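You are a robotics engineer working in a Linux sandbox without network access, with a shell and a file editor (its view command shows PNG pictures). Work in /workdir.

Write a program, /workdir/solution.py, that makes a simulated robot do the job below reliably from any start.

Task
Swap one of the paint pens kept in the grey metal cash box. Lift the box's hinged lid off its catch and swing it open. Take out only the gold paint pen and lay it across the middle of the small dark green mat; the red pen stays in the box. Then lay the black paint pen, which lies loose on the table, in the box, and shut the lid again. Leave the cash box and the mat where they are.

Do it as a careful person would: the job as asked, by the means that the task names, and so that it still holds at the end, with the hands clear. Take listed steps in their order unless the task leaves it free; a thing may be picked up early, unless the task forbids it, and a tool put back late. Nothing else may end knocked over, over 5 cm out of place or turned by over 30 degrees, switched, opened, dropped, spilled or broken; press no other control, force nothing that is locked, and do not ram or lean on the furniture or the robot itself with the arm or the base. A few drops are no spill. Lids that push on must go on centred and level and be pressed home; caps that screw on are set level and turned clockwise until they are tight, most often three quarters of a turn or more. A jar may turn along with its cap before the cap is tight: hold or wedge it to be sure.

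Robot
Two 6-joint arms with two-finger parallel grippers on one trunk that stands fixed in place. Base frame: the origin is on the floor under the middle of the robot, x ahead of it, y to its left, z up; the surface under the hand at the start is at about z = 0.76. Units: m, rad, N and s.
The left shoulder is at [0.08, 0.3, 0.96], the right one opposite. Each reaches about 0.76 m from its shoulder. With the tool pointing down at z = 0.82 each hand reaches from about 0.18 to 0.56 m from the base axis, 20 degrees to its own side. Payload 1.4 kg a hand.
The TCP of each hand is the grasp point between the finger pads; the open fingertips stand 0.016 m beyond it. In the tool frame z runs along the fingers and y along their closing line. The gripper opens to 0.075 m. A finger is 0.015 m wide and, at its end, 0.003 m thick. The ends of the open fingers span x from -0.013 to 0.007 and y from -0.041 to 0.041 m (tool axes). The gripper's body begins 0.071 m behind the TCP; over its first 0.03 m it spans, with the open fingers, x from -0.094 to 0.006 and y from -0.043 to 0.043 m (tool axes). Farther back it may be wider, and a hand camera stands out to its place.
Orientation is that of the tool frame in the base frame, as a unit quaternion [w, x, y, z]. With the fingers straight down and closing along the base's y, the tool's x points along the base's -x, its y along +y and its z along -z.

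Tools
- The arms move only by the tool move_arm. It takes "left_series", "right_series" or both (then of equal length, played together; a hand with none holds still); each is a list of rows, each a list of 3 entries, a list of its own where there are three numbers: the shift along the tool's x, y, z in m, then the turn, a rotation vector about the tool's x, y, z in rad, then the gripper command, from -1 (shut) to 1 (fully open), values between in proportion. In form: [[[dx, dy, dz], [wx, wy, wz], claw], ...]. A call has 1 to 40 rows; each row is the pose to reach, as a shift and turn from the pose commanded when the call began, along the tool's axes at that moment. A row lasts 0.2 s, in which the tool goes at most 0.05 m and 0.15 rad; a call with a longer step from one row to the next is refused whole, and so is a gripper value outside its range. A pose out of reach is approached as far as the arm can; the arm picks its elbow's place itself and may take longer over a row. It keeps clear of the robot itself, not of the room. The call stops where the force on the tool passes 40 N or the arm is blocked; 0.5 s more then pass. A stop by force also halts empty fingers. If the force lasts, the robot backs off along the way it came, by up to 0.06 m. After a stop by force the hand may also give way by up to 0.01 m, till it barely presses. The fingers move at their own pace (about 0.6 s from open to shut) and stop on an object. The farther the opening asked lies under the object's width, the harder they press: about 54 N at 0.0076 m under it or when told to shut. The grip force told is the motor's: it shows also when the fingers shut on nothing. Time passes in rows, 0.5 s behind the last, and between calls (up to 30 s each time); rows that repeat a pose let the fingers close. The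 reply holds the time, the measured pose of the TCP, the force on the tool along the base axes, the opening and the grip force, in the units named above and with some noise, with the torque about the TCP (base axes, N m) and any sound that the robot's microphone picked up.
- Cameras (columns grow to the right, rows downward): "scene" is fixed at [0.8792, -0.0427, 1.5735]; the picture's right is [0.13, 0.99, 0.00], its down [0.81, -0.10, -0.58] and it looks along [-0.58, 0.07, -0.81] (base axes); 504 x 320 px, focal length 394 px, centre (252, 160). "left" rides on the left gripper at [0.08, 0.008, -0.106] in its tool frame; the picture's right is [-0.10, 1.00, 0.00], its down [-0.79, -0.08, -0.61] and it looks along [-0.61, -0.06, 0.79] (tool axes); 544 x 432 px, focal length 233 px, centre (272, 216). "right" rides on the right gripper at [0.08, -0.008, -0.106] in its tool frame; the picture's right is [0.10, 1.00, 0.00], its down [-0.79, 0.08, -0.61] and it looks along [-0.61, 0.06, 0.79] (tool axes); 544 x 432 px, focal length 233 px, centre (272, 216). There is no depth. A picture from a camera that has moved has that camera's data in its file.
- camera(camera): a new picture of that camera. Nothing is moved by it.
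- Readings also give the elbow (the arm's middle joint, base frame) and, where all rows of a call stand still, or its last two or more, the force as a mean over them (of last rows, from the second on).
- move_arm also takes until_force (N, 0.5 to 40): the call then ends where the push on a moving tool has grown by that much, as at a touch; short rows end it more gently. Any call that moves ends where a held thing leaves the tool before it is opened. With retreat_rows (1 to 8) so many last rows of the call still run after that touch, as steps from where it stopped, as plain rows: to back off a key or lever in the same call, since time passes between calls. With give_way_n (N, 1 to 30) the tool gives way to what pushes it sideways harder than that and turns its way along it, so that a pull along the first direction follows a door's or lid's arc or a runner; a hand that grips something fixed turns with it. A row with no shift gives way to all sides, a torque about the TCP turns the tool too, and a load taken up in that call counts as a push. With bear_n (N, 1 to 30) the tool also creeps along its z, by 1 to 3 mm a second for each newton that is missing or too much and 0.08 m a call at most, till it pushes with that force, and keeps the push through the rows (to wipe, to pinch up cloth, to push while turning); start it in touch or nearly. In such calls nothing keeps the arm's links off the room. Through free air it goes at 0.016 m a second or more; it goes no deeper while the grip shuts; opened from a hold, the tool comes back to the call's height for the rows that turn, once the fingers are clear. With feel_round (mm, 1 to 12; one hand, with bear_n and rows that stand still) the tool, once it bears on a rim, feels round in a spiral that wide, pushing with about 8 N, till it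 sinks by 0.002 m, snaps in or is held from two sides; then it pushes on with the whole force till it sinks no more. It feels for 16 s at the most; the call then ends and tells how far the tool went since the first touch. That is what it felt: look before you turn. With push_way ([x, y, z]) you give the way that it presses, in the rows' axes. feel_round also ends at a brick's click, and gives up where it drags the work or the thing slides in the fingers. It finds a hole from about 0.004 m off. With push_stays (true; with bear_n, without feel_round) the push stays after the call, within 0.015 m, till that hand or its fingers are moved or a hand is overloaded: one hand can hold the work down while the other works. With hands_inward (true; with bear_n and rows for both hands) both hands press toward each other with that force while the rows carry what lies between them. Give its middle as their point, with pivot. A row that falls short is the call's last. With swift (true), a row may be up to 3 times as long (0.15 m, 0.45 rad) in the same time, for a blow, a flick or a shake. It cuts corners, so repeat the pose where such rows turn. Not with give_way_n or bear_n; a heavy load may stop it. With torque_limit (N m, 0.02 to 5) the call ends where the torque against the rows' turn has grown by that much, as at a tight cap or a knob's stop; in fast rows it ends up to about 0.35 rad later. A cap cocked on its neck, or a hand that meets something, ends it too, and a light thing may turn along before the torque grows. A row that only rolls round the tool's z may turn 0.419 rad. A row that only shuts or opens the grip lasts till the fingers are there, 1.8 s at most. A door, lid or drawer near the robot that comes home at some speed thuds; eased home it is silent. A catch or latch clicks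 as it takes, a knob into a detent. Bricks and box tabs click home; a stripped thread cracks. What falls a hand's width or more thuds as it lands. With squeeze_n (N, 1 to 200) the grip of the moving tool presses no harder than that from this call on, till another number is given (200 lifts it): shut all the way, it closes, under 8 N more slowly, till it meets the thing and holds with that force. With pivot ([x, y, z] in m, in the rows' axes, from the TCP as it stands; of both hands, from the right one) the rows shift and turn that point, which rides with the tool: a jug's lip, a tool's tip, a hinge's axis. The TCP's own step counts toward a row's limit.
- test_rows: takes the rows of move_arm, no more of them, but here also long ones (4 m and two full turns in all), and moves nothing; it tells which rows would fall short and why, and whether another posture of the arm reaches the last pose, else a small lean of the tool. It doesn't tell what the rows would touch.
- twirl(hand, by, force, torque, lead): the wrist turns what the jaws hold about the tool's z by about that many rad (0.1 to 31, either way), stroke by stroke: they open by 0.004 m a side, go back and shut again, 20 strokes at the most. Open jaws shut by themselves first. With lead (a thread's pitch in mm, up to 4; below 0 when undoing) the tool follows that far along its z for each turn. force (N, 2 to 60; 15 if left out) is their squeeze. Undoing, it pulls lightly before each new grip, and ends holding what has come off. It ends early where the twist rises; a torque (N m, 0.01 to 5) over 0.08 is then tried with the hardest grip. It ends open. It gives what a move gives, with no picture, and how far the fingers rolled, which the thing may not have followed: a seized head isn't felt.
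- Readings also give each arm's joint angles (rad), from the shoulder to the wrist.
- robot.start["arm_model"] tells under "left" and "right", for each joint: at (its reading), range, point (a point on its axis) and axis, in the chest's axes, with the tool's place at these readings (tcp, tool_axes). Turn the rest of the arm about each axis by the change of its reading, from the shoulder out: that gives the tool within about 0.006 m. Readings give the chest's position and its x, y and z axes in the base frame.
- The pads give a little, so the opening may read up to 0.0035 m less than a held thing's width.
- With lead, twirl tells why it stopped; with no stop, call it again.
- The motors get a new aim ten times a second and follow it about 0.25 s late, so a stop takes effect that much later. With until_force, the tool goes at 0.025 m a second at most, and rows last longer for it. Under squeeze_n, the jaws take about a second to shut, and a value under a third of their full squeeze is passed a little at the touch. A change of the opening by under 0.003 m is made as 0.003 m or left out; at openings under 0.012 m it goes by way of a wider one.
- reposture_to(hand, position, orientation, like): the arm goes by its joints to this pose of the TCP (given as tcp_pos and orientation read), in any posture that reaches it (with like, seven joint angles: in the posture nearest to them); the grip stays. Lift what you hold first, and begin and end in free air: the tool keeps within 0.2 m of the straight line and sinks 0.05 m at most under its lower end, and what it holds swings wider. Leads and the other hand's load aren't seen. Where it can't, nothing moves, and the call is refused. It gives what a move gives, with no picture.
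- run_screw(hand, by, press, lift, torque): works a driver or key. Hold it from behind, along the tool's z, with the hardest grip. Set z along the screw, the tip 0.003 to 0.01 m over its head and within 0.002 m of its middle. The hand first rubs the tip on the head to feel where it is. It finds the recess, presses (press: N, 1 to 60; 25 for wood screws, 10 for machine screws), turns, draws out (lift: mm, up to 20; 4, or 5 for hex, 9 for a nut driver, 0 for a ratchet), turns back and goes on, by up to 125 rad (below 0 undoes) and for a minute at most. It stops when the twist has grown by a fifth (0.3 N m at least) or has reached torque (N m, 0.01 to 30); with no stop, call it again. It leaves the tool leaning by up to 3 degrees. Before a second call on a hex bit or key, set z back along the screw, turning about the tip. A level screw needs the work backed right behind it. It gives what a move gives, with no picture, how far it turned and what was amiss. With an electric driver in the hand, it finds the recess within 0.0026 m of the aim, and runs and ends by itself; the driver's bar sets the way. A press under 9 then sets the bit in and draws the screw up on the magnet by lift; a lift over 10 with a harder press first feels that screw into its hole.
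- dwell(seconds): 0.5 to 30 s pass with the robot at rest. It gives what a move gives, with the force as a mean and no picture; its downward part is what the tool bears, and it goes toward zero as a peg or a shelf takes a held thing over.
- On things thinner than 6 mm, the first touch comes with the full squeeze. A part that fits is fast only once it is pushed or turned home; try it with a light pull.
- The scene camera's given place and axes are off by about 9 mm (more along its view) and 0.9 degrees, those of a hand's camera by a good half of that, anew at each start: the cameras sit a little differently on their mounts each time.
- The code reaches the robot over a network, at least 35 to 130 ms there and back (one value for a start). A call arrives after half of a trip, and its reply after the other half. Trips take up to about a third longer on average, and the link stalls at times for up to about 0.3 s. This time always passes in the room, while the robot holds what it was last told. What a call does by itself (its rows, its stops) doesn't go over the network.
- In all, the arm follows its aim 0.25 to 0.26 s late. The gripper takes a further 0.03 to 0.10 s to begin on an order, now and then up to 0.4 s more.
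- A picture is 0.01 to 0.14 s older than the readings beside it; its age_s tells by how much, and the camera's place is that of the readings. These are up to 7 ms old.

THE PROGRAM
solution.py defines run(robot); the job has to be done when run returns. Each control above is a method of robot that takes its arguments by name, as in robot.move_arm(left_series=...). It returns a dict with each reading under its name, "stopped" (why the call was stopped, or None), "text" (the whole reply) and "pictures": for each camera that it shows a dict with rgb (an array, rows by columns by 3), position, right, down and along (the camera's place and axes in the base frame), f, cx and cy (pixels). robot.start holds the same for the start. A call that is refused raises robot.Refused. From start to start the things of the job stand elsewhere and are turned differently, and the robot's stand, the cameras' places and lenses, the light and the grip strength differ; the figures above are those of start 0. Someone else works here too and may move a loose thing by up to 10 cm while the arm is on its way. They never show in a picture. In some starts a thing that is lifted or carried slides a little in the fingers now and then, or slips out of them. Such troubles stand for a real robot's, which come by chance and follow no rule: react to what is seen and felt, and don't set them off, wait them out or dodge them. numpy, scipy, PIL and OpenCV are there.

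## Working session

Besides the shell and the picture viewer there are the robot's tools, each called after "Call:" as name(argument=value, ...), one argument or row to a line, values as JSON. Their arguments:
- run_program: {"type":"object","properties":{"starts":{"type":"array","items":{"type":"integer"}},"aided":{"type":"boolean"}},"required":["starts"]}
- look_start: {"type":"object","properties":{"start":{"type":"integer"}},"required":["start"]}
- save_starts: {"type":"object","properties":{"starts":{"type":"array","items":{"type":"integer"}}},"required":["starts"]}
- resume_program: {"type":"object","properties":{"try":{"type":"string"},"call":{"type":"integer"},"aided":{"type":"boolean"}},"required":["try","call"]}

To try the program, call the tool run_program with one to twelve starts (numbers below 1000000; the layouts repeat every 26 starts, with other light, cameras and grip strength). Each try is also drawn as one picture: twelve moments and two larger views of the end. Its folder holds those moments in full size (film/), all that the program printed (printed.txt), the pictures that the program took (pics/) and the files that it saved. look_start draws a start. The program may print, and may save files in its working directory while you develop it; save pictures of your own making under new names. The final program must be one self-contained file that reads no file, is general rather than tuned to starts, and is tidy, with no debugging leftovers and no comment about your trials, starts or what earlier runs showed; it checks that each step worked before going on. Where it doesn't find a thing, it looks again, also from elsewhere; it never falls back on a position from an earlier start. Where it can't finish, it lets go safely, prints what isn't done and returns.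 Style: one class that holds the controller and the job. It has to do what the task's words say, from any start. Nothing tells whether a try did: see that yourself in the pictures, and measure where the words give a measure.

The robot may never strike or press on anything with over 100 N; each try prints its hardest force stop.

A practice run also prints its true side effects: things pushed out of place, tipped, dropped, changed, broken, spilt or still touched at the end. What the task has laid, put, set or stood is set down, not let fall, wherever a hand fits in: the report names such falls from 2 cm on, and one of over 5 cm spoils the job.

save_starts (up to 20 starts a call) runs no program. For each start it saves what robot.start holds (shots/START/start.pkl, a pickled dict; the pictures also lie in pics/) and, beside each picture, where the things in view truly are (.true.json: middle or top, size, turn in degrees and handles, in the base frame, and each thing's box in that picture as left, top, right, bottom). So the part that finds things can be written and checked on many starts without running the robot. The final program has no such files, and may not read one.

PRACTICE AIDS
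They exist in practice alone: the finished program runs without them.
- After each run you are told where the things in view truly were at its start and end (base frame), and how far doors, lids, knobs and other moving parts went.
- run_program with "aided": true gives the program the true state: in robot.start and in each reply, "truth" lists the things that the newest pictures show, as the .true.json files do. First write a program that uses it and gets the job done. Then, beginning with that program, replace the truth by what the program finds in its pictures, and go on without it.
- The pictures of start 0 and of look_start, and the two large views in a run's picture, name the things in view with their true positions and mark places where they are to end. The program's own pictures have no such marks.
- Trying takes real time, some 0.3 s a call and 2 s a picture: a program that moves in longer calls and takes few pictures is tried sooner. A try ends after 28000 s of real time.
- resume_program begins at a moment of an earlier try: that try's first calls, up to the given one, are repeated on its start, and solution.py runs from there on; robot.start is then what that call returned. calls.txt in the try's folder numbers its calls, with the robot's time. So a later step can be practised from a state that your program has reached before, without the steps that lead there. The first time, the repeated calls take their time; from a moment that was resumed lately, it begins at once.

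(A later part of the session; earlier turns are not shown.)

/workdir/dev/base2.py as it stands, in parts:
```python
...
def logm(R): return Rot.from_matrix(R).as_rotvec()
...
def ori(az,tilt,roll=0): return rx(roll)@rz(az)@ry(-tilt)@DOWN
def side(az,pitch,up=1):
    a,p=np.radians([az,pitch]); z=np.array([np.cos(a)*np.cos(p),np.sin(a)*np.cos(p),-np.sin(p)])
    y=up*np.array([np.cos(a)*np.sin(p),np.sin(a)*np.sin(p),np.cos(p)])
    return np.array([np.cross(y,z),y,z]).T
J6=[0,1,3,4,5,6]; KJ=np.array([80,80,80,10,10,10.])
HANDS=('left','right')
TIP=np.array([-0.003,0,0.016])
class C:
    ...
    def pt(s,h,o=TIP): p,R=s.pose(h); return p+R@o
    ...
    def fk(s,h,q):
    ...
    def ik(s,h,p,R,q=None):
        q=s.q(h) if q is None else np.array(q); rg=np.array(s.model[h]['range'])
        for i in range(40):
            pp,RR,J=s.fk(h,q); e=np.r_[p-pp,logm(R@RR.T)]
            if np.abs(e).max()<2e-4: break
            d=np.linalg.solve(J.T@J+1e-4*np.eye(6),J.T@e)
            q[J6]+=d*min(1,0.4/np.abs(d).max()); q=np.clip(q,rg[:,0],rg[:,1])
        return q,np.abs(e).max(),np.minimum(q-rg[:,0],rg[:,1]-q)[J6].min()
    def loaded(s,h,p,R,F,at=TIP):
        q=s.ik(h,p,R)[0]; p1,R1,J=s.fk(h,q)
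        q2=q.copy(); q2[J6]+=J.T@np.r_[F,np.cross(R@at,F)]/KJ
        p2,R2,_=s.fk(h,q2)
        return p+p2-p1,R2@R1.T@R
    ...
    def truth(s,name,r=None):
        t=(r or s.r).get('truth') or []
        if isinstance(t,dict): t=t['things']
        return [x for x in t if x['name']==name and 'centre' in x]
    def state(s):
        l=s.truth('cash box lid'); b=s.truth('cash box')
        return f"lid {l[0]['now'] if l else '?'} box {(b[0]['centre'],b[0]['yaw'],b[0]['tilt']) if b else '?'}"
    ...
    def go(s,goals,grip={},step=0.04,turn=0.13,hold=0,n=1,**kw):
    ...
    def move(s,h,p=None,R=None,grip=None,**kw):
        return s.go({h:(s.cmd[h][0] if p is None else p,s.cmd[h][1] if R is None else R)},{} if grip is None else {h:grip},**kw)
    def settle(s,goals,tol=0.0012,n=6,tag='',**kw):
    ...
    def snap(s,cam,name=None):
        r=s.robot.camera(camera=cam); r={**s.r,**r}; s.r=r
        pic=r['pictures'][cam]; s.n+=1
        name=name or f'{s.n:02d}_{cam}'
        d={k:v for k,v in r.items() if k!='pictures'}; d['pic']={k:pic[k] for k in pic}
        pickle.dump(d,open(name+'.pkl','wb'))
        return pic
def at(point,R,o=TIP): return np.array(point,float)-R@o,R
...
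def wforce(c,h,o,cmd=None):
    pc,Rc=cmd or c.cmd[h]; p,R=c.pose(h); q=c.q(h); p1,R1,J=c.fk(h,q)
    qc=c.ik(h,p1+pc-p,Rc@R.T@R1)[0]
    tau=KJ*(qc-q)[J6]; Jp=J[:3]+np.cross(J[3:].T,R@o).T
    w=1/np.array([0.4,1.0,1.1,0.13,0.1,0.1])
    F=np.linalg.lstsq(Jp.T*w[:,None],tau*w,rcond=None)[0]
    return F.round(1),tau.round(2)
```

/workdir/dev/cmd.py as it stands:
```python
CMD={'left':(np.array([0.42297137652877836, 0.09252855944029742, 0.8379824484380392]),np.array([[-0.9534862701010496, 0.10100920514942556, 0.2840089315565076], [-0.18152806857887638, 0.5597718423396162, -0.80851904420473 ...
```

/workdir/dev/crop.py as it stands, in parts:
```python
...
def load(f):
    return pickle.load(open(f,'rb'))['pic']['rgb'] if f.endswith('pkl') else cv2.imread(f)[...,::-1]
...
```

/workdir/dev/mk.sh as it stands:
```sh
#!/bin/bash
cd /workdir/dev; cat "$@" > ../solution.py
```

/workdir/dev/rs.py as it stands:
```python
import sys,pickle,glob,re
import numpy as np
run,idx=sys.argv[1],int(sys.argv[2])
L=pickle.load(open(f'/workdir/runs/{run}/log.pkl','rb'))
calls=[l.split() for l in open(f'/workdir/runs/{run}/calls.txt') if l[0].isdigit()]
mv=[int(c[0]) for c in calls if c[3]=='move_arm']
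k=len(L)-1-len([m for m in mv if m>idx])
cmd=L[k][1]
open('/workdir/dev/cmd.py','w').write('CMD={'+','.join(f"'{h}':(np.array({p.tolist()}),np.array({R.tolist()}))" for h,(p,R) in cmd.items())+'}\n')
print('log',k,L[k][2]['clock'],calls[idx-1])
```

Call:
run_program(
  starts=[13],
  aided=true,
)

```text
start 13: the program ran to its end; ended at 37 s after 44 calls; force stops 0; side effects: none; picture: runs/024_start13/film.png
truly, at the start (base frame, m): cash box lid middle [0.47, 0.048, 0.836], turned to -0.0 degrees (shut 0.0, open 105.0); small craft mat middle [0.467, -0.333, 0.761], turned -62.0 degrees; paint pen middle [0.336, -0.13, 0.766], turned -90.0 degrees; paint pen cap middle [0.283, -0.131, 0.766], turned -90.0 degrees; tape backing middle [0.574, -0.186, 0.76], its own corners [[0.61, -0.166, 0.76], [0.536, -0.17, 0.76], [0.538, -0.206, 0.76], [0.613, -0.202, 0.76]], 100% lying open; tape backing middle [0.627, -0.293, 0.76], its own corners [[0.63, -0.266, 0.76], [0.603, -0.28, 0.76], [0.624, -0.319, 0.76], [0.651, -0.305, 0.76]], 100% lying open; 50 dollar hang tag middle [0.402, 0.537, 0.76], turned -177.0 degrees; 35 dollar hang tag middle [0.345, 0.537, 0.76], turned 180.0 degrees; cash box middle [0.47, 0.05, 0.786], turned 0.0 degrees; ribbon offcut middle [0.64, -0.417, 0.762]; packed bath pouf middle [0.646, 0.467, 0.815], turned -86.0 degrees; fern gift bow middle [0.653, 0.441, 0.986], turned -88.0 degrees; body mist bottle middle [0.7, 0.409, 0.855], turned -85.0 degrees; fern gift bag middle [0.686, 0.451, 0.861]; bottle cap middle [0.694, 0.484, 0.914], turned -83.0 degrees; shower gel bottle middle [0.694, 0.484, 0.837], turned -83.0 degrees
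truly, at the end (base frame, m): cash box lid middle [0.47, 0.048, 0.836], turned to -0.0 degrees (shut 0.0, open 105.0); paint pen middle [0.436, 0.033, 0.77], turned -90.0 degrees; small craft mat middle [0.467, -0.333, 0.761], turned -62.0 degrees; paint pen middle [0.336, -0.13, 0.766], turned -90.0 degrees; cash box middle [0.47, 0.05, 0.786], turned 0.0 degrees; paint pen cap middle [0.384, 0.032, 0.77], turned -90.0 degrees; tape backing middle [0.574, -0.186, 0.76], its own corners [[0.61, -0.166, 0.76], [0.536, -0.17, 0.76], [0.538, -0.206, 0.76], [0.613, -0.202, 0.76]], 100% lying open; paint pen cap middle [0.283, -0.131, 0.766], turned -90.0 degrees; tape roll middle [0.661, -0.08, 0.769], turned -90.0 degrees; 25 dollar price card middle [0.7, -0.023, 0.761], its own corners [[0.693, 0.027, 0.76], [0.66, -0.055, 0.76], [0.707, -0.074, 0.76], [0.741, 0.008, 0.76]], 100% lying open; 35 dollar price card middle [0.705, -0.028, 0.762], its own corners [[0.693, 0.021, 0.761], [0.669, -0.064, 0.761], [0.718, -0.078, 0.76], [0.742, 0.007, 0.761]], 100% lying open; 50 dollar price card middle [0.71, -0.034, 0.762], its own corners [[0.694, 0.015, 0.762], [0.676, -0.072, 0.761], [0.726, -0.082, 0.76], [0.744, 0.005, 0.761]], 100% lying open; 50 dollar hang tag middle [0.402, 0.537, 0.76], turned -177.0 degrees; 35 dollar hang tag middle [0.345, 0.537, 0.76], turned 180.0 degrees; packed bath pouf middle [0.646, 0.467, 0.815], turned -86.0 degrees; tape backing middle [0.627, -0.293, 0.76], its own corners [[0.63, -0.266, 0.76], [0.603, -0.28, 0.76], [0.624, -0.319, 0.76], [0.651, -0.305, 0.76]], 100% lying open
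truly, parts that move: cash box lid turns from 0 (shut) to 105 (open) degrees: -0 at the start, -0 to 6.8 on the way, -0 at the end

F2 [ 0.001 -0.088  0.808] [-0.2 -0.1  1.1] lid -0.0 box ([0.47, 0.05, 0.786], 0.0, 
F2 [ 0.0015 -0.0882  0.8096] [-0.   0.2  1. ] lid -0.0 box ([0.47, 0.05, 0.786], 0.0, 
F2 [ 0.0012 -0.0875  0.8102] [-0.3 -0.4  1. ] lid -0.0 box ([0.47, 0.05, 0.786], 0.0, 
F2.5 [ 0.0014 -0.0867  0.812 ] [-0.3 -0.7  1.8] lid -0.0 box ([0.47, 0.05, 0.786], 0.0, 
F3.0 [ 0.0015 -0.0876  0.812 ] [-0.2 -0.3  2.1] lid 0.0 box ([0.47, 0.05, 0.786], 0.0, 0
F3.5 [ 0.0012 -0.0875  0.8123] [-0.4 -0.6  2.7] lid 0.1 box ([0.47, 0.05, 0.786], 0.0, 0
F4.0 [ 0.0014 -0.0873  0.8126] [-0.4 -0.6  3.5] lid 0.1 box ([0.47, 0.05, 0.786], 0.0, 0
F4.5 [ 0.0016 -0.0875  0.8128] [-0.4 -0.5  3.9] lid 0.1 box ([0.47, 0.05, 0.786], 0.0, 0
F5.0 [ 0.0016 -0.088   0.8127] [-0.4 -0.3  4.2] lid 0.2 box ([0.47, 0.05, 0.786], 0.0, 0
F5.5 [ 0.0016 -0.0879  0.8128] [-0.6 -0.5  4.6] lid 0.2 box ([0.47, 0.05, 0.787], 0.0, 0
F6.0 [ 0.0016 -0.0875  0.8131] [-0.6 -0.6  5. ] lid 0.3 box ([0.47, 0.05, 0.787], 0.0, 0
F6.5 [ 0.0015 -0.0873  0.8134] [-0.6 -0.6  5.6] lid 0.3 box ([0.47, 0.05, 0.787], 0.0, 0
F7.0 [ 0.0023 -0.0875  0.8167] [-0.4 -0.3  5.8] lid 1.2 box ([0.47, 0.05, 0.786], 0.0, 0
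F7.5 [ 0.0028 -0.0848  0.8332] [0.  0.1 3.5] lid 6.8 box ([0.47, 0.05, 0.786], 0.0, 0
F2.5 [ 0.0013 -0.0862  0.8317] [-0.2 -0.1  1.5] lid 6.4 box ([0.47, 0.05, 0.786], 0.0, 0
F2.25 [ 0.0014 -0.0864  0.8312] [-0.1 -0.   1.7] lid 6.3 box ([0.47, 0.05, 0.786], 0.0, 0
F2.0 [ 0.0014 -0.0865  0.8311] [-0.   0.   1.5] lid 6.3 box ([0.47, 0.05, 0.786], 0.0, 0
F1.75 [ 0.0009 -0.0872  0.8291] [0.1 0.1 2.3] lid 5.6 box ([0.47, 0.05, 0.786], 0.0, 0
F1.5 [ 0.0007 -0.0872  0.8287] [ 0.  -0.1  2. ] lid 5.6 box ([0.47, 0.05, 0.786], 0.0, 0
F1.25 [ 0.0007 -0.0878  0.8278] [0.  0.1 2. ] lid 5.3 box ([0.47, 0.05, 0.786], 0.0, 0
F1.0 [ 0.0006 -0.0878  0.8276] [0.  0.  1.7] lid 5.2 box ([0.47, 0.05, 0.786], 0.0, 0
F0.75 [ 0.0012 -0.0892  0.8265] [0.2 0.6 1.4] lid 4.9 box ([0.47, 0.05, 0.786], 0.0, 0
F0.5 [ 0.0004 -0.0885  0.8258] [-0.1 -0.1  1.6] lid 4.6 box ([0.47, 0.05, 0.786], 0.0, 0
F0.25 [ 0.0002 -0.0888  0.8246] [-0.1 -0.   1.3] lid 4.3 box ([0.47, 0.05, 0.786], 0.0, 0
F0.0 [ 0.0002 -0.0888  0.8226] [-0.1 -0.2  1.7] lid 3.5 box ([0.47, 0.05, 0.786], 0.0, 0
F-0.25 [-0.0001 -0.0898  0.8183] [-0.   0.   1.7] lid 2.2 box ([0.47, 0.05, 0.786], 0.0, 0
    ['heard: click']
F-0.5 [-0.0009 -0.0899  0.8118] [-0.5 -0.6  1.5] lid -0.0 box ([0.47, 0.05, 0.786], 0.0, 
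F-0.75 [-0.0004 -0.0897  0.8106] [-0.4 -0.4  1.1] lid -0.0 box ([0.47, 0.05, 0.786], 0.0,
```

```bash
cd /workdir; cat runs/024_start13/printed.txt
```

```text
b settled 4 [ 0.3  0.1 -0.5] lid -0.0 box ([0.47, 0.05, 0.786], 0.0, 0)
F2 [ 0.0008 -0.0878  0.8078] [-0.1 -0.1  1.2] lid -0.0 box ([0.47, 0.05, 0.786], 0.0, 
F2 [ 0.001 -0.088  0.808] [-0.2 -0.1  1.1] lid -0.0 box ([0.47, 0.05, 0.786], 0.0, 
F2 [ 0.0015 -0.0882  0.8096] [-0.   0.2  1. ] lid -0.0 box ([0.47, 0.05, 0.786], 0.0, 
F2 [ 0.0012 -0.0875  0.8102] [-0.3 -0.4  1. ] lid -0.0 box ([0.47, 0.05, 0.786], 0.0, 
F2.5 [ 0.0014 -0.0867  0.812 ] [-0.3 -0.7  1.8] lid -0.0 box ([0.47, 0.05, 0.786], 0.0, 
F3.0 [ 0.0015 -0.0876  0.812 ] [-0.2 -0.3  2.1] lid 0.0 box ([0.47, 0.05, 0.786], 0.0, 0
F3.5 [ 0.0012 -0.0875  0.8123] [-0.4 -0.6  2.7] lid 0.1 box ([0.47, 0.05, 0.786], 0.0, 0
F4.0 [ 0.0014 -0.0873  0.8126] [-0.4 -0.6  3.5] lid 0.1 box ([0.47, 0.05, 0.786], 0.0, 0
F4.5 [ 0.0016 -0.0875  0.8128] [-0.4 -0.5  3.9] lid 0.1 box ([0.47, 0.05, 0.786], 0.0, 0
F5.0 [ 0.0016 -0.088   0.8127] [-0.4 -0.3  4.2] lid 0.2 box ([0.47, 0.05, 0.786], 0.0, 0
F5.5 [ 0.0016 -0.0879  0.8128] [-0.6 -0.5  4.6] lid 0.2 box ([0.47, 0.05, 0.787], 0.0, 0
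F6.0 [ 0.0016 -0.0875  0.8131] [-0.6 -0.6  5. ] lid 0.3 box ([0.47, 0.05, 0.787], 0.0, 0
F6.5 [ 0.0015 -0.0873  0.8134] [-0.6 -0.6  5.6] lid 0.3 box ([0.47, 0.05, 0.787], 0.0, 0
F7.0 [ 0.0023 -0.0875  0.8167] [-0.4 -0.3  5.8] lid 1.2 box ([0.47, 0.05, 0.786], 0.0, 0
F7.5 [ 0.0028 -0.0848  0.8332] [0.  0.1 3.5] lid 6.8 box ([0.47, 0.05, 0.786], 0.0, 0
F2.5 [ 0.0013 -0.0862  0.8317] [-0.2 -0.1  1.5] lid 6.4 box ([0.47, 0.05, 0.786], 0.0, 0
F2.25 [ 0.0014 -0.0864  0.8312] [-0.1 -0.   1.7] lid 6.3 box ([0.47, 0.05, 0.786], 0.0, 0
F2.0 [ 0.0014 -0.0865  0.8311] [-0.   0.   1.5] lid 6.3 box ([0.47, 0.05, 0.786], 0.0, 0
F1.75 [ 0.0009 -0.0872  0.8291] [0.1 0.1 2.3] lid 5.6 box ([0.47, 0.05, 0.786], 0.0, 0
F1.5 [ 0.0007 -0.0872  0.8287] [ 0.  -0.1  2. ] lid 5.6 box ([0.47, 0.05, 0.786], 0.0, 0
F1.25 [ 0.0007 -0.0878  0.8278] [0.  0.1 2. ] lid 5.3 box ([0.47, 0.05, 0.786], 0.0, 0
F1.0 [ 0.0006 -0.0878  0.8276] [0.  0.  1.7] lid 5.2 box ([0.47, 0.05, 0.786], 0.0, 0
F0.75 [ 0.0012 -0.0892  0.8265] [0.2 0.6 1.4] lid 4.9 box ([0.47, 0.05, 0.786], 0.0, 0
F0.5 [ 0.0004 -0.0885  0.8258] [-0.1 -0.1  1.6] lid 4.6 box ([0.47, 0.05, 0.786], 0.0, 0
F0.25 [ 0.0002 -0.0888  0.8246] [-0.1 -0.   1.3] lid 4.3 box ([0.47, 0.05, 0.786], 0.0, 0
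F0.0 [ 0.0002 -0.0888  0.8226] [-0.1 -0.2  1.7] lid 3.5 box ([0.47, 0.05, 0.786], 0.0, 0
F-0.25 [-0.0001 -0.0898  0.8183] [-0.   0.   1.7] lid 2.2 box ([0.47, 0.05, 0.786], 0.0, 0
    ['heard: click']
F-0.5 [-0.0009 -0.0899  0.8118] [-0.5 -0.6  1.5] lid -0.0 box ([0.47, 0.05, 0.786], 0.0, 
F-0.75 [-0.0004 -0.0897  0.8106] [-0.4 -0.4  1.1] lid -0.0 box ([0.47, 0.05, 0.786], 0.0, 
```

```bash
cd /workdir/dev; tail -8 ../runs/024_start13/calls.txt; cat > e17.py <<'E'
LOW=np.array([-0.003,-0.0375,0.016])
def run(robot):
    c=C(robot); c.cmd=CMD; c.grip={'left':1,'right':1}
    c.snap('scene')
    def lid(): return c.truth('cash box lid')[0]['now']
    for k in range(16):
        c.move('right',c.cmd['right'][0]-[0,0,0.0006])
        print(c.pt('right',LOW)[2].round(4),wforce(c,'right',LOW)[0][2],lid(),end=' | ')
    print()
    for rep in range(2):
      for k in range(60):
        c.move('right',c.cmd['right'][0]+[0,0,0.001])
        print(c.pt('right',LOW)[2].round(4),wforce(c,'right',LOW)[0][2],lid(),end=' | ')
        if lid()>3: break
      print()
      for k in range(60):
        c.move('right',c.cmd['right'][0]-[0,0,0.001])
        print(c.pt('right',LOW)[2].round(4),wforce(c,'right',LOW)[0][2],lid(),end=' | ')
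        if lid()<0.1: break
      print()
      break
E
python3 rs.py 024_start13 41; ./mk.sh base2.py cmd.py e17.py
```

```text
37 31.5 s move_arm
38 32.4 s move_arm
39 33.2 s move_arm
40 34.0 s move_arm
41 34.8 s move_arm
42 35.6 s move_arm
43 36.4 s move_arm
44 37.2 s move_arm
log 39 34.8 ['41', '34.8', 's', 'move_arm']
```

Call:
resume_program(
  try="024_start13",
  call=41,
  aided=true,
)

```text
start 13: the program ran to its end; ended at 96 s after 78 calls; force stops 0; side effects: none; picture: runs/025_start13/film.png
truly, at the start (base frame, m): cash box lid middle [0.47, 0.048, 0.836], turned to -0.0 degrees (shut 0.0, open 105.0); small craft mat middle [0.467, -0.333, 0.761], turned -62.0 degrees; paint pen middle [0.336, -0.13, 0.766], turned -90.0 degrees; paint pen cap middle [0.283, -0.131, 0.766], turned -90.0 degrees; tape backing middle [0.574, -0.186, 0.76], its own corners [[0.61, -0.166, 0.76], [0.536, -0.17, 0.76], [0.538, -0.206, 0.76], [0.613, -0.202, 0.76]], 100% lying open; tape backing middle [0.627, -0.293, 0.76], its own corners [[0.63, -0.266, 0.76], [0.603, -0.28, 0.76], [0.624, -0.319, 0.76], [0.651, -0.305, 0.76]], 100% lying open; 50 dollar hang tag middle [0.402, 0.537, 0.76], turned -177.0 degrees; 35 dollar hang tag middle [0.345, 0.537, 0.76], turned 180.0 degrees; cash box middle [0.47, 0.05, 0.786], turned 0.0 degrees; ribbon offcut middle [0.64, -0.417, 0.762]; packed bath pouf middle [0.646, 0.467, 0.815], turned -86.0 degrees; fern gift bow middle [0.653, 0.441, 0.986], turned -88.0 degrees; body mist bottle middle [0.7, 0.409, 0.855], turned -85.0 degrees; fern gift bag middle [0.686, 0.451, 0.861]; bottle cap middle [0.694, 0.484, 0.914], turned -83.0 degrees; shower gel bottle middle [0.694, 0.484, 0.837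], turned -83.0 degrees
truly, at the end (base frame, m): cash box lid middle [0.47, 0.049, 0.836], turned to -0.0 degrees (shut 0.0, open 105.0); small craft mat middle [0.467, -0.333, 0.761], turned -62.0 degrees; paint pen middle [0.336, -0.13, 0.766], turned -90.0 degrees; cash box middle [0.47, 0.051, 0.786], turned 0.0 degrees; tape backing middle [0.574, -0.186, 0.76], its own corners [[0.61, -0.166, 0.76], [0.536, -0.17, 0.76], [0.538, -0.206, 0.76], [0.613, -0.202, 0.76]], 100% lying open; paint pen cap middle [0.283, -0.131, 0.766], turned -90.0 degrees; tape roll middle [0.661, -0.08, 0.769], turned -90.0 degrees; 50 dollar hang tag middle [0.402, 0.537, 0.76], turned -177.0 degrees; 35 dollar hang tag middle [0.345, 0.537, 0.76], turned 180.0 degrees; packed bath pouf middle [0.646, 0.467, 0.815], turned -86.0 degrees; fern gift bow middle [0.653, 0.441, 0.986], turned -88.0 degrees; body mist bottle middle [0.7, 0.409, 0.855], turned -85.0 degrees; fern gift bag middle [0.686, 0.451, 0.861]; tape backing middle [0.627, -0.293, 0.76], its own corners [[0.63, -0.266, 0.76], [0.603, -0.28, 0.76], [0.624, -0.319, 0.76], [0.651, -0.305, 0.76]], 100% lying open; fern gift bag front handle middle [0.671, 0.445, 1.003], turned -88.0 degrees; leaflet middle [0.726, -0.196, 0.761], its own corners [[0.816, -0.177, 0.76], [0.678, -0.118, 0.76], [0.637, -0.215, 0.76], [0.774, -0.274, 0.76]], 100% lying open
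truly, parts that move: cash box lid turns from 0 (shut) to 105 (open) degrees: -0 at the start, -0 to 6.8 on the way, -0 at the end
0.8219 1.6 3.4 | 0.8211 1.7 3.0 | 0.8195 1.6 2.6 | 0.8183 1.6 2.2 | 0.8168 1.7 1.7 | 0.8168 1.7 1.7 |     ['heard: click']
0.8122 2.3 0.1 | 0.8119 2.1 0.0 | 0.8118 2.2 0.0 | 0.8119 2.3 0.0 | 0.8118 2.1 -0.0 | 0.8118 2.0 -0.0 | 0.8118 2.0 -0.0 | 0.8118 1.9 -0.0 | 0.8115 1.8 -0.0 | 0.8115 1.4 -0.0 | 
0.8117 1.4 -0.0 | 0.8116 1.3 -0.0 | 0.8117 1.3 -0.0 | 0.8117 1.3 -0.0 | 0.8118 1.2 -0.0 | 0.8118 1.2 -0.0 | 0.812 1.1 -0.0 | 0.8121 0.9 -0.0 | 0.8121 0.8 -0.0 | 0.8121 1.0 -0.0 | 0.8121 1.4 -0.0 | 0.8124 1.5 -0.0 | 0.8124 1.5 -0.0 | 0.8121 1.6 -0.0 | 0.8125 1.9 0.0 | 0.8125 1.8 0.0 | 0.8127 2.3 0.0 | 0.8155 1.9 -0.0 | 0.8192 1.6 -0.0 | 0.822 1.4 -0.0 | 0.8265 1.2 -0.0 | 0.8266 1.2 -0.0 | 0.8274 1.0 -0.0 | 0.8278 1.0 -0.0 | 0.831 0.8 -0.0 | 0.8314 0.6 -0.0 | 0.8339 0.5 -0.0 | 0.834 0.5 -0.0 | 0.835 0.5 -0.0 | 0.8367 0.6 -0.0 | 0.8386 -0.1 -0.0 | 0.8406 0.1 -0.0 | 0.8404 0.4 -0.0 | 0.8404 0.4 -0.0 | 0.8417 0.2 -0.0 | 0.8419 0.2 -0.0 | 0.8455 0.2 -0.0 | 0.8477 0.3 -0.0 | 0.8484 0.2 -0.0 | 0.8489 0.1 -0.0 | 0.8504 -0.2 -0.0 | 0.8509 -0.2 -0.0 | 0.8525 0.1 -0.0 | 0.852 0.2 -0.0 | 0.8523 0.2 -0.0 | 0.8533 0.2 -0.0 | 0.8538 0.1 -0.0 | 0.8558 -0.0 -0.0 | 0.8579 -0.2 -0.0 | 0.8589 0.2 -0.0 | 0.8597 0.0 -0.0 | 0.8609 -0.0 -0.0 | 0.8606 0.1 -0.0 | 0.8614 0.2 -0.0 | 0.8634 -0.0 -0.0 | 0.8645 0.1 -0.0 | 0.8654 0.1 -0.0 | 0.8672 0.1 -0.0 | 0.8669 0.3 -0.0 | 0.8676 0.4 -0.0 | 
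0.8685 0.3 -0.0 |
```

```bash
cd /workdir/dev; cat >> base2.py <<'E'
def blade(phi,pitch,psi=11):
    f,p,s=np.radians([phi,pitch,psi])
    e=np.array([np.sqrt(np.cos(f)**2-np.sin(s)**2),-np.sin(s),np.sin(f)])
    a=np.arctan2(e[1],e[0])+np.arccos(np.tan(p)*e[2]/np.hypot(e[0],e[1]))
    z=np.array([np.cos(a)*np.cos(p),np.sin(a)*np.cos(p),-np.sin(p)])
    return np.array([-e,np.cross(z,-e),z]).T
E
cat > r4.py <<'E'
from kin import *
from base2 import blade
LOW=np.array([0.004,-0.0375,0.016])
B=[(0.47,0.05),(0.47,0.15),(0.52,0.15),(0.57,0.05)]
for sched in ([(0,8),(15,10),(30,12),(45,14),(52,15)],[(0,12),(15,13),(30,15),(45,17),(52,18)]):
 for xb,yb in B:
    q=[0.2,0.8,0,1.9,-0.5,0.5,0.8]
    for phi,pt in sched:
        R=blade(phi,pt)
        p=np.array([xb-0.01,yb-0.084,0.814])-R@LOW
        q,e,m=ik('right',p,R,q)
        cam=p+R@[0.095,-0.008,-0.122]
        print(xb,yb,phi,pt,'az',np.degrees(np.arctan2(R[1,2],R[0,2])).round(0),np.degrees(q).round(0),round(e,3),round(m,2),'cam',(cam-[xb,yb,0]).round(3))
E
python3 r4.py
```

```text
0.47 0.05 0 8 az 79.0 [ 12.  52.   0. 112. -54.  24.  72.] 0.0 0.38 cam [-0.125 -0.197  0.862]
0.47 0.05 15 10 az 76.0 [ 13.  47.   0. 118. -54.  29.  56.] 0.0 0.47 cam [-0.136 -0.192  0.842]
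0.47 0.05 30 12 az 70.0 [ 16.  41.   0. 125. -57.  37.  43.] 0.0 0.55 cam [-0.145 -0.184  0.822]
0.47 0.05 45 14 az 60.0 [ 21.  37.   0. 134. -63.  52.  32.] 0.0 0.44 cam [-0.155 -0.167  0.803]
0.47 0.05 52 15 az 52.0 [ 25.  35.   0. 138. -66.  64.  28.] 0.0 0.38 cam [-0.162 -0.153  0.794]
0.47 0.15 0 8 az 79.0 [ 24.  57.   0. 103. -56.  36.  79.] 0.0 0.55 cam [-0.125 -0.197  0.862]
0.47 0.15 15 10 az 76.0 [ 26.  52.   0. 109. -55.  41.  63.] 0.0 0.58 cam [-0.136 -0.192  0.842]
0.47 0.15 30 12 az 70.0 [ 29.  47.   0. 115. -56.  50.  49.] 0.0 0.56 cam [-0.145 -0.184  0.822]
0.47 0.15 45 14 az 60.0 [ 35.  42.   0. 122. -59.  65.  37.] 0.0 0.51 cam [-0.155 -0.167  0.803]
0.47 0.15 52 15 az 52.0 [ 39.  41.   0. 124. -60.  78.  32.] 0.0 0.5 cam [-0.162 -0.153  0.794]
0.52 0.15 0 8 az 79.0 [ 22.  63.   0.  88. -46.  34.  78.] 0.0 0.55 cam [-0.125 -0.197  0.862]
0.52 0.15 15 10 az 76.0 [ 23.  58.   0.  94. -45.  39.  62.] 0.0 0.64 cam [-0.136 -0.192  0.842]
0.52 0.15 30 12 az 70.0 [ 26.  52.   0. 102. -47.  47.  48.] 0.0 0.71 cam [-0.145 -0.184  0.822]
0.52 0.15 45 14 az 60.0 [ 31.  47.   0. 110. -51.  62.  36.] 0.0 0.64 cam [-0.155 -0.167  0.803]
0.52 0.15 52 15 az 52.0 [ 35.  45.   0. 113. -53.  73.  31.] 0.0 0.61 cam [-0.162 -0.153  0.794]
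0.57 0.05 0 8 az 79.0 [  9.  66.   0.  79. -32.  22.  69.] 0.0 0.35 cam [-0.125 -0.197  0.862]
0.57 0.05 15 10 az 76.0 [ 10.  60.   0.  87. -33.  26.  54.] 0.0 0.43 cam [-0.136 -0.192  0.842]
0.57 0.05 30 12 az 70.0 [ 12.  54.   0.  96. -38.  34.  41.] 0.0 0.56 cam [-0.145 -0.184  0.822]
0.57 0.05 45 14 az 60.0 [ 16.  47.   0. 108. -46.  48.  30.] 0.0 0.73 cam [-0.155 -0.167  0.803]
0.57 0.05 52 15 az 52.0 [ 20.  45.   0. 113. -51.  59.  26.] 0.0 0.65 cam [-0.162 -0.153  0.794]
0.47 0.05 0 12 az 79.0 [ 12.  49.   0. 111. -42.  26.  64.] 0.0 0.42 cam [-0.124 -0.193  0.872]
0.47 0.05 15 13 az 75.0 [ 14.  44.   0. 118. -46.  31.  52.] 0.0 0.51 cam [-0.137 -0.188  0.849]
0.47 0.05 30 15 az 68.0 [ 17.  39.   0. 126. -51.  41.  41.] 0.0 0.64 cam [-0.148 -0.179  0.829]
0.47 0.05 45 17 az 57.0 [ 23.  34.   0. 135. -58.  58.  31.] 0.0 0.52 cam [-0.16  -0.16   0.809]
0.47 0.05 52 18 az 47.0 [ 28.  32.   0. 138. -61.  72.  28.] 0.0 0.47 cam [-0.167 -0.143  0.801]
0.47 0.15 0 12 az 79.0 [ 25.  54.   0. 102. -46.  37.  74.] 0.0 0.62 cam [-0.124 -0.193  0.872]
0.47 0.15 15 13 az 75.0 [ 27.  50.   0. 108. -49.  43.  60.] 0.0 0.69 cam [-0.137 -0.188  0.849]
0.47 0.15 30 15 az 68.0 [ 30.  44.   0. 115. -51.  53.  47.] 0.0 0.65 cam [-0.148 -0.179  0.829]
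0.47 0.15 45 17 az 57.0 [ 36.  40.   0. 122. -54.  71.  36.] 0.0 0.6 cam [-0.16  -0.16   0.809]
0.47 0.15 52 18 az 47.0 [ 41.  39.   0. 123. -54.  84.  32.] 0.0 0.59 cam [-0.167 -0.143  0.801]
0.52 0.15 0 12 az 79.0 [ 22.  61.   0.  87. -36.  35.  72.] 0.0 0.58 cam [-0.124 -0.193  0.872]
0.52 0.15 15 13 az 75.0 [ 24.  56.   0.  94. -39.  41.  59.] 0.0 0.67 cam [-0.137 -0.188  0.849]
0.52 0.15 30 15 az 68.0 [ 27.  50.   0. 102. -42.  50.  46.] 0.0 0.8 cam [-0.148 -0.179  0.829]
0.52 0.15 45 17 az 57.0 [ 32.  45.   0. 110. -47.  67.  35.] 0.0 0.72 cam [-0.16  -0.16   0.809]
0.52 0.15 52 18 az 47.0 [ 37.  44.   0. 112. -48.  80.  31.] 0.0 0.7 cam [-0.167 -0.143  0.801]
0.57 0.05 0 12 az 79.0 [ 10.  64.   0.  77. -20.  24.  61.] 0.0 0.38 cam [-0.124 -0.193  0.872]
0.57 0.05 15 13 az 75.0 [ 11.  58.   0.  86. -26.  29.  50.] 0.0 0.47 cam [-0.137 -0.188  0.849]
0.57 0.05 30 15 az 68.0 [ 13.  51.   0.  97. -33.  38.  38.] 0.0 0.62 cam [-0.148 -0.179  0.829]
0.57 0.05 45 17 az 57.0 [ 18.  45.   0. 109. -42.  53.  29.] 0.0 0.8 cam [-0.16  -0.16   0.809]
0.57 0.05 52 18 az 47.0 [ 22.  43.   0. 114. -47.  66.  26.] 0.0 0.72 cam [-0.167 -0.143  0.801]
```

```bash
cd /workdir/dev; cat > e18.py <<'E'
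LOW=np.array([0.004,-0.0375,0.016])
def run(robot):
    c=C(robot)
    b=np.array(c.truth('cash box')[0]['centre']); xb,yb=b[:2]; x0=xb-0.01
    RL=ori(0,30); R0=blade(0,12)
    c.go({'right':([0.42,-0.27,0.92],side(60,50)),'left':at([x0,yb+0.02,0.92],RL)},{'left':-0.1})
    c.go({'right':at([x0,yb-0.13,0.82],R0,LOW),'left':at([x0,yb,0.87],RL)})
    c.snap('scene')
    c.settle({'right':at([x0,yb-0.10,0.806],R0,LOW),'left':at([x0,yb,0.856],RL)},tag='a')
    c.go({'left':c.loaded('left',*at([x0,yb,0.843],RL),[0,0,-3])},step=0.005,tag='down')
    c.move('left',grip=-1,hold=4,tag='grip')
    c.settle({'right':at([x0,yb-0.087,0.807],R0,LOW)},tag='b')
    pl=c.pt('left'); RL=c.pose('left')[1]; pr=c.pt('right',LOW)
    def pose(N,Fz,V,phi,z):
        R=blade(phi,12+phi/9)
        return c.loaded('right',*at([pr[0],pr[1],z],R,LOW),[0,N,Fz],LOW),c.loaded('left',*at(pl,RL),[0,-N,V])
    def push(N,Fz,V,phi,z,tag,**kw):
        r,l=pose(N,Fz,V,phi,z)
        c.go({'right':r,'left':l},step=0.01,turn=0.05,**kw)
        print(tag,'R',(c.pt('right',LOW)-[xb,yb,0]).round(4),wforce(c,'right',LOW)[0],'L',(c.pt('left')-[xb,yb,0]).round(4),wforce(c,'left',TIP)[0],'phi',np.degrees(np.arcsin(-c.pose('right')[1][2,0])).round(1),c.state())
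    push(2.5,0,0,0,0.807,'touch')
    push(2.5,4.5,0,0,0.814,'up')
    push(2,5,0,0,0.815,'up')
    pl=c.pt('left'); pr=c.pt('right',LOW)
    for N in(8,14,20): push(N,4,N/8,0,pr[2],f'N{N}')
    c.snap('right')
    for p in range(5,51,5): push(20,4,2.5,p,pr[2],f'p{p}')
    c.snap('right'); c.snap('scene')
    for N,V in((14,3),(8,5),(4,6),(1,6.5),(0,7)): push(N,3,V,50,pr[2],f'N{N}')
    c.snap('right'); c.snap('scene')
E
./mk.sh base2.py e18.py
```

```text
(no output)
```

Call:
run_program(
  starts=[10],
  aided=true,
)

```text
start 10: the program ran to its end; ended at 71 s after 37 calls; force stops 0; side effects: cash box lid is still touched; picture: runs/026_start10/film.png
truly, at the start (base frame, m): cash box lid middle [0.47, 0.048, 0.836], turned to -0.0 degrees (shut 0.0, open 105.0); small craft mat middle [0.414, -0.207, 0.761], turned -32.0 degrees; paint pen middle [0.336, -0.13, 0.766], turned -90.0 degrees; paint pen cap middle [0.283, -0.131, 0.766], turned -90.0 degrees; tape backing middle [0.574, -0.186, 0.76], its own corners [[0.61, -0.166, 0.76], [0.536, -0.17, 0.76], [0.538, -0.206, 0.76], [0.613, -0.202, 0.76]], 100% lying open; tape backing middle [0.627, -0.293, 0.76], its own corners [[0.63, -0.266, 0.76], [0.603, -0.28, 0.76], [0.624, -0.319, 0.76], [0.651, -0.305, 0.76]], 100% lying open; 50 dollar hang tag middle [0.402, 0.537, 0.76], turned -177.0 degrees; 35 dollar hang tag middle [0.345, 0.537, 0.76], turned 180.0 degrees; cash box middle [0.47, 0.05, 0.786], turned 0.0 degrees; packed bath pouf middle [0.646, 0.467, 0.815], turned -86.0 degrees; fern gift bow middle [0.653, 0.441, 0.986], turned -88.0 degrees; fern gift bag middle [0.686, 0.451, 0.861]; bottle cap middle [0.694, 0.484, 0.914], turned -83.0 degrees;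 shower gel bottle middle [0.694, 0.484, 0.837], turned -83.0 degrees; cellophane sleeve middle [0.724, -0.212, 0.76], its own corners [[0.84, -0.197, 0.76], [0.672, -0.108, 0.76], [0.608, -0.227, 0.76], [0.776, -0.316, 0.76]], 100% lying open; tape roll middle [0.661, -0.08, 0.769], turned -90.0 degrees
truly, at the end (base frame, m): cash box lid middle [0.454, 0.042, 0.837], turned to 0.1 degrees (shut 0.0, open 105.0); small craft mat middle [0.414, -0.207, 0.761], turned -32.0 degrees; paint pen middle [0.336, -0.13, 0.766], turned -90.0 degrees; cash box middle [0.454, 0.044, 0.787], turned -4.0 degrees; tape backing middle [0.574, -0.186, 0.76], its own corners [[0.61, -0.166, 0.76], [0.536, -0.17, 0.76], [0.538, -0.206, 0.76], [0.613, -0.202, 0.76]], 100% lying open; tape roll middle [0.661, -0.08, 0.769], turned -90.0 degrees; 25 dollar price card middle [0.7, -0.023, 0.761], its own corners [[0.693, 0.027, 0.76], [0.66, -0.055, 0.76], [0.707, -0.074, 0.76], [0.741, 0.008, 0.76]], 100% lying open; 35 dollar price card middle [0.705, -0.028, 0.762], its own corners [[0.693, 0.021, 0.761], [0.669, -0.064, 0.761], [0.718, -0.078, 0.76], [0.742, 0.007, 0.761]], 100% lying open; 50 dollar price card middle [0.71, -0.034, 0.762], its own corners [[0.694, 0.015, 0.762], [0.676, -0.072, 0.761], [0.726, -0.082, 0.76], [0.744, 0.005, 0.761]], 100% lying open; leaflet middle [0.726, -0.196, 0.761], its own corners [[0.816, -0.177, 0.76], [0.678, -0.118, 0.76], [0.637, -0.215, 0.76], [0.774, -0.274, 0.76]], 100% lying open; leaflet middle [0.728, -0.2, 0.762], its own corners [[0.819, -0.189, 0.761], [0.687, -0.118, 0.761], [0.637, -0.211, 0.761], [0.769, -0.282, 0.761]], 100% lying open; cellophane sleeve middle [0.724, -0.212, 0.76], its own corners [[0.84, -0.197, 0.76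], [0.672, -0.108, 0.76], [0.608, -0.227, 0.76], [0.776, -0.316, 0.76]], 100% lying open; packed bath pouf middle [0.869, -0.064, 0.814], turned -93.0 degrees
truly, parts that move: cash box lid turns from 0 (shut) to 105 (open) degrees: -0 at the start, -0 to 0.1 on the way, 0.1 at the end
0.454, 0.056, 0.786], -2.0, 0)
    ['stops so far: 7', 'stopped in row 17 (left hand): the arm was blocked; the commanded pose is now the measured one']
p25 R [-0.0202 -0.0842  0.8066] [0. 0. 0.] L [-0.0312  0.0037  0.8457] [0. 0. 0.] phi 21.8 lid -0.0 box ([0.453, 0.053, 0.786], -3.0, 0)
    ['stops so far: 8', 'stopped in row 16 (left hand): the arm was blocked; the commanded pose is now the measured one']
p30 R [-0.0149 -0.0862  0.8063] [0. 0. 0.] L [-0.0317  0.0013  0.8457] [0. 0. 0.] phi 28.1 lid -0.0 box ([0.453, 0.051, 0.786], -1.0, 0)
    ['stops so far: 9', 'stopped in row 16 (left hand): the arm was blocked; the commanded pose is now the measured one']
p35 R [-0.0135 -0.0882  0.8044] [0. 0. 0.] L [-0.0324  0.0004  0.8456] [0. 0. 0.] phi 32.8 lid -0.0 box ([0.452, 0.05, 0.786], -1.0, 0)
    ['stops so far: 10', 'stopped in row 16 (left hand): the arm was blocked; the commanded pose is now the measured one']
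p40 R [-0.0141 -0.09    0.8018] [0. 0. 0.] L [-0.0358  0.0005  0.8457] [0. 0. 0.] phi 37.3 lid -0.0 box ([0.449, 0.05, 0.786], -2.0, 0)
    ['right hand out of reach, approached as far as the arm can: row 16 (row 16: the arm would meet the other arm; short by 0.005 m and 0.017 rad)', 'stops so far: 10']
p45 R [-0.0156 -0.0835  0.8123] [ 5.1 25.4 -1.8] L [-0.035  -0.0121  0.8474] [  3.2 -17.8   0.2] phi 42.8 lid 0.1 box ([0.451, 0.044, 0.787], -2.0, 0)
    ['stops so far: 11', 'stopped in row 3 (left hand): the arm was blocked; the commanded pose is now the measured one']
p50 R [-0.0126 -0.0888  0.8047] [0. 0. 0.] L [-0.0361 -0.0022  0.8458] [0. 0. 0.] phi 47.6 lid -0.0 box ([0.448, 0.047, 0.786], -2.0, 0)
    ['stops so far: 11']
N14 R [-0.0167 -0.083   0.8093] [ 4.2 17.1 -0.9] L [-0.0364 -0.0083  0.8471] [  4.  -12.6  -0.2] phi 48.1 lid 0.0 box ([0.449, 0.046, 0.787], -3.0, 0)
    ['stops so far: 11']
N8 R [-0.0137 -0.0867  0.8086] [ 3.1 10.8 -0.2] L [-0.033  -0.0077  0.8471] [ 4.  -6.8  2.4] phi 48.6 lid 0.1 box ([0.451, 0.044, 0.787], -3.0, 0)
    ['stops so far: 11']
N4 R [-0.0125 -0.088   0.8086] [2.8 6.8 0.1] L [-0.031  -0.0063  0.8474] [ 3.9 -2.8  3.8] phi 48.8 lid 0.1 box ([0.453, 0.044, 0.787], -3.0, 0)
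    ['stops so far: 11']
N1 R [-0.0116 -0.0893  0.8088] [2.6 3.9 0.2] L [-0.028  -0.003   0.8473] [ 3.4 -0.2  4.9] phi 49.1 lid 0.1 box ([0.454, 0.044, 0.787], -4.0, 0)
    ['stops so far: 11']
N0 R [-0.0111 -0.0895  0.8096] [ 3.1  3.4 -0. ] L [-0.0272 -0.0024  0.8477] [3.2 0.8 5.5] phi 49.1 lid 0.1 box ([0.454, 0.044, 0.787], -4.0, 0)
```

```bash
cd /workdir; head -12 runs/026_start10/printed.txt
```

```text
a settled 1 [ 0.9 -0.6  0.5] [ 0.6 -0.2  0.6] lid -0.0 box ([0.47, 0.05, 0.786], 0.0, 0)
down l [0.4456 0.0538 0.8576] F [ 0.4 -0.7 -5.2] g 0.0334 lid -0.0 box ([0.47, 0.05, 0.786], 0.0, 0)
grip l [0.4468 0.0511 0.8573] F [ 2.3 -0.6 -4.3] g 0.0077 lid -0.0 box ([0.471, 0.049, 0.786], -1.0, 0)
b settled 3 [0.4 0.4 0.6] lid -0.0 box ([0.471, 0.049, 0.786], -1.0, 0)
touch R [-0.0105 -0.0851  0.8078] [-0.   1.6  0.3] L [-0.0135 -0.0012  0.8457] [ 0.1 -2.1 -0.2] phi 0.1 lid -0.0 box ([0.471, 0.049, 0.786], -1.0, 0)
up R [-0.0109 -0.0851  0.8119] [0.1 1.9 4. ] L [-0.0134 -0.001   0.8456] [ 0.2 -2.2 -0.2] phi -0.0 lid -0.0 box ([0.471, 0.049, 0.786], -1.0, 0)
up R [-0.0108 -0.0852  0.8138] [0.  1.5 4.2] L [-0.0131 -0.0004  0.8456] [ 0.1 -1.8 -0.3] phi -0.1 lid -0.0 box ([0.471, 0.049, 0.786], -1.0, 0)
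N8 R [-0.0118 -0.0842  0.8143] [0.4 8.  3.9] L [-0.0141 -0.0033  0.8461] [-0.  -7.4  1.1] phi 0.1 lid -0.0 box ([0.471, 0.049, 0.786], -1.0, 0)
    ['stops so far: 1', 'stopped in row 5 (left hand): the arm was blocked; the commanded pose is now the measured one']
N14 R [-0.0121 -0.0842  0.8106] [0. 0. 0.] L [-0.0142  0.0056  0.8456] [0. 0. 0.] phi -0.1 lid -0.0 box ([0.47, 0.055, 0.786], -1.0, 0)
    ['stops so far: 2', 'stopped in row 16 (left hand): the arm was blocked; the commanded pose is now the measured one']
N20 R [-0.015  -0.0799  0.8102] [0. 0. 0.] L [-0.0181  0.0063  0.8456] [0. 0. 0.] phi 0.4 lid -0.0 box ([0.466, 0.056, 0.786], -2.0, 0)
```

```bash
cd /workdir/dev; cat > lag.py <<'E'
import sys,pickle
from base2 import *
class Rb: pass
for run in sys.argv[1:]:
    L=pickle.load(open(f'/workdir/runs/{run}/log.pkl','rb')); t=0
    for tag,cmd,r in L:
        rb=Rb(); rb.start=r; c=C(rb); s=''
        for h in HANDS:
            pc,Rc=cmd[h]; p,R=c.pose(h); q=c.q(h); p1,R1,J=c.fk(h,q)
            qc=c.ik(h,p1+pc-p,Rc@R.T@R1)[0]
            s+=f" {h[0]} {np.linalg.norm(pc-p):.3f} {np.linalg.norm(logm(Rc@R.T)):.2f} {(qc-q)[J6].round(2)} {r[h+'_wrist_force']}"
        print(f"{r['clock']-t:.1f}",s,(r['stopped'] or '')[:40]); t=r['clock']
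E
python3 lag.py 026_start10 | tail -24; python3 lag.py 020_start10 | tail -3
```

```text
0.7  l 0.017 0.06 [-0.    0.02  0.01  0.01 -0.01 -0.03] [-2.0, 0.7, 4.7] r 0.003 0.01 [ 0.    0.   -0.01  0.    0.01  0.  ] [-2.4, -0.4, 1.6] 
0.8  l 0.017 0.06 [ 0.    0.02  0.01  0.01 -0.01 -0.03] [-1.8, 1.3, 4.5] r 0.003 0.01 [ 0.    0.01 -0.01 -0.    0.01  0.01] [-3.8, -2.2, 2.3] 
0.8  l 0.017 0.06 [ 0.    0.02  0.01  0.01 -0.01 -0.03] [-3.6, 1.1, 4.3] r 0.003 0.01 [ 0.    0.01 -0.01 -0.    0.01  0.01] [-0.3, 0.2, 0.9] 
1.1  l 0.015 0.06 [ 0.01  0.   -0.01 -0.03 -0.03 -0.  ] [-0.8, 1.5, 1.0] r 0.004 0.02 [ 0.01  0.   -0.   -0.01 -0.01  0.01] [-3.0, -2.0, 0.6] 
1.2  l 0.016 0.06 [ 0.01 -0.   -0.01 -0.04 -0.04 -0.01] [-1.7, 2.5, 0.4] r 0.025 0.07 [ 0.01 -0.04 -0.01 -0.03 -0.03  0.02] [-0.3, -0.4, -6.2] 
0.7  l 0.012 0.05 [ 0.01  0.   -0.01 -0.03 -0.03 -0.  ] [-0.5, 0.4, -0.1] r 0.026 0.08 [ 0.01 -0.04 -0.01 -0.03 -0.04  0.02] [1.9, -1.7, -6.1] 
1.6  l 0.058 0.21 [ 0.04 -0.01 -0.03 -0.12 -0.11  0.02] [1.4, 5.4, -0.3] r 0.030 0.10 [ 0.04 -0.03 -0.01 -0.05 -0.04  0.03] [-0.2, -6.8, -4.8] 
2.1  l 0.112 0.41 [ 0.07 -0.02 -0.04 -0.23 -0.24  0.05] [0.4, 0.4, 0.2] r 0.046 0.15 [ 0.07 -0.03 -0.02 -0.07 -0.07  0.05] [0.3, -0.9, -1.7] stopped in row 5 (left hand): the arm wa
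4.3  l 0.159 0.59 [ 0.09 -0.02 -0.07 -0.33 -0.34  0.07] [0.6, 1.0, -0.4] r 0.056 0.18 [ 0.08 -0.03 -0.03 -0.07 -0.08  0.06] [-0.9, 0.5, 0.3] stopped in row 16 (left hand): the arm w
4.3  l 0.160 0.59 [ 0.09 -0.01 -0.08 -0.34 -0.33  0.08] [-0.5, 1.6, 1.4] r 0.059 0.19 [ 0.09 -0.05 -0.03 -0.08 -0.08  0.05] [0.2, -0.3, -0.2] stopped in row 16 (left hand): the arm w
4.2  l 0.161 0.59 [ 0.09 -0.01 -0.08 -0.36 -0.32  0.08] [-0.6, 1.9, -0.8] r 0.062 0.22 [ 0.09 -0.05 -0.03 -0.09 -0.09  0.05] [-0.8, -1.0, -0.3] stopped in row 16 (left hand): the arm w
4.5  l 0.161 0.59 [ 0.09 -0.01 -0.09 -0.36 -0.31  0.07] [0.2, -0.4, 1.9] r 0.066 0.23 [ 0.09 -0.05 -0.04 -0.08 -0.09  0.04] [0.0, -1.0, 1.0] stopped in row 17 (left hand): the arm w
4.5  l 0.160 0.58 [ 0.09 -0.   -0.09 -0.36 -0.31  0.07] [-0.2, 0.5, 0.2] r 0.069 0.26 [ 0.09 -0.05 -0.04 -0.11 -0.11  0.03] [-0.3, -2.0, -0.2] stopped in row 17 (left hand): the arm w
4.4  l 0.158 0.58 [ 0.08 -0.01 -0.08 -0.36 -0.3   0.07] [-0.2, 2.0, -2.0] r 0.076 0.30 [ 0.1  -0.05 -0.04 -0.13 -0.13  0.03] [-0.4, 0.2, 0.2] stopped in row 17 (left hand): the arm w
4.4  l 0.156 0.57 [ 0.08 -0.   -0.09 -0.35 -0.3   0.04] [0.2, 0.9, 0.4] r 0.084 0.32 [ 0.1  -0.06 -0.04 -0.12 -0.16  0.04] [0.7, -1.0, 0.1] stopped in row 16 (left hand): the arm w
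4.3  l 0.155 0.56 [ 0.08 -0.01 -0.09 -0.36 -0.29  0.04] [0.0, 0.4, -0.2] r 0.093 0.36 [ 0.11 -0.06 -0.04 -0.15 -0.18  0.05] [-0.2, 0.4, -0.3] stopped in row 16 (left hand): the arm w
4.2  l 0.155 0.57 [ 0.08 -0.   -0.08 -0.37 -0.29  0.05] [0.0, 3.2, -1.2] r 0.103 0.40 [ 0.11 -0.06 -0.04 -0.17 -0.2   0.05] [0.1, -1.0, -0.9] stopped in row 16 (left hand): the arm w
3.8  l 0.144 0.51 [ 0.08 -0.   -0.09 -0.34 -0.23  0.04] [-12.2, 23.4, -0.3] r 0.102 0.38 [ 0.11 -0.06 -0.06 -0.14 -0.19  0.03] [6.5, -17.8, -11.9] 
1.7  l 0.153 0.56 [ 0.08 -0.   -0.08 -0.37 -0.27  0.05] [-0.8, -0.2, -0.9] r 0.123 0.47 [ 0.11 -0.06 -0.05 -0.2  -0.26  0.05] [1.4, 0.2, 0.8] stopped in row 3 (left hand): the arm wa
3.2  l 0.109 0.39 [ 0.05  0.   -0.07 -0.27 -0.15  0.01] [-8.4, 16.6, -2.6] r 0.084 0.31 [ 0.07 -0.05 -0.05 -0.13 -0.15  0.02] [3.8, -12.6, -10.1] 
1.4  l 0.078 0.27 [ 0.03 -0.01 -0.05 -0.2  -0.05  0.  ] [-9.0, 11.2, -3.4] r 0.061 0.22 [ 0.05 -0.04 -0.04 -0.09 -0.1   0.01] [3.3, -6.6, -7.4] 
1.2  l 0.059 0.21 [ 0.01 -0.01 -0.05 -0.15  0.02 -0.  ] [-1.4, 1.1, -1.4] r 0.045 0.15 [ 0.03 -0.04 -0.03 -0.07 -0.05 -0.  ] [2.3, -3.3, -8.8] 
1.1  l 0.047 0.17 [ 0.   -0.02 -0.04 -0.11  0.06 -0.01] [-5.2, 3.5, -3.9] r 0.035 0.11 [ 0.01 -0.03 -0.02 -0.05 -0.02 -0.01] [2.9, -0.9, -7.7] 
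0.8  l 0.046 0.16 [-0.   -0.02 -0.04 -0.09  0.07 -0.01] [-2.2, 1.5, -3.4] r 0.031 0.11 [ 0.01 -0.03 -0.02 -0.05 -0.   -0.01] [0.4, -1.6, -3.2] 
0.9  l 0.059 0.23 [ 0.07 -0.01 -0.   -0.03 -0.18  0.05] [0.5, 16.3, 1.4] r 0.045 0.19 [ 0.08 -0.02  0.01 -0.07 -0.04 -0.  ] [2.8, -15.2, -3.4] 
1.1  l 0.059 0.23 [ 0.07 -0.01 -0.   -0.03 -0.18  0.05] [1.5, 14.9, 0.5] r 0.045 0.20 [ 0.07  0.01  0.   -0.07 -0.05  0.06] [2.9, -14.7, -2.0] 
0.8  l 0.059 0.23 [ 0.07 -0.01 -0.   -0.03 -0.18  0.05] [1.5, 15.3, 0.6] r 0.046 0.28 [ 0.08  0.03  0.01 -0.07 -0.06  0.03] [3.1, -14.0, -4.1] 
```

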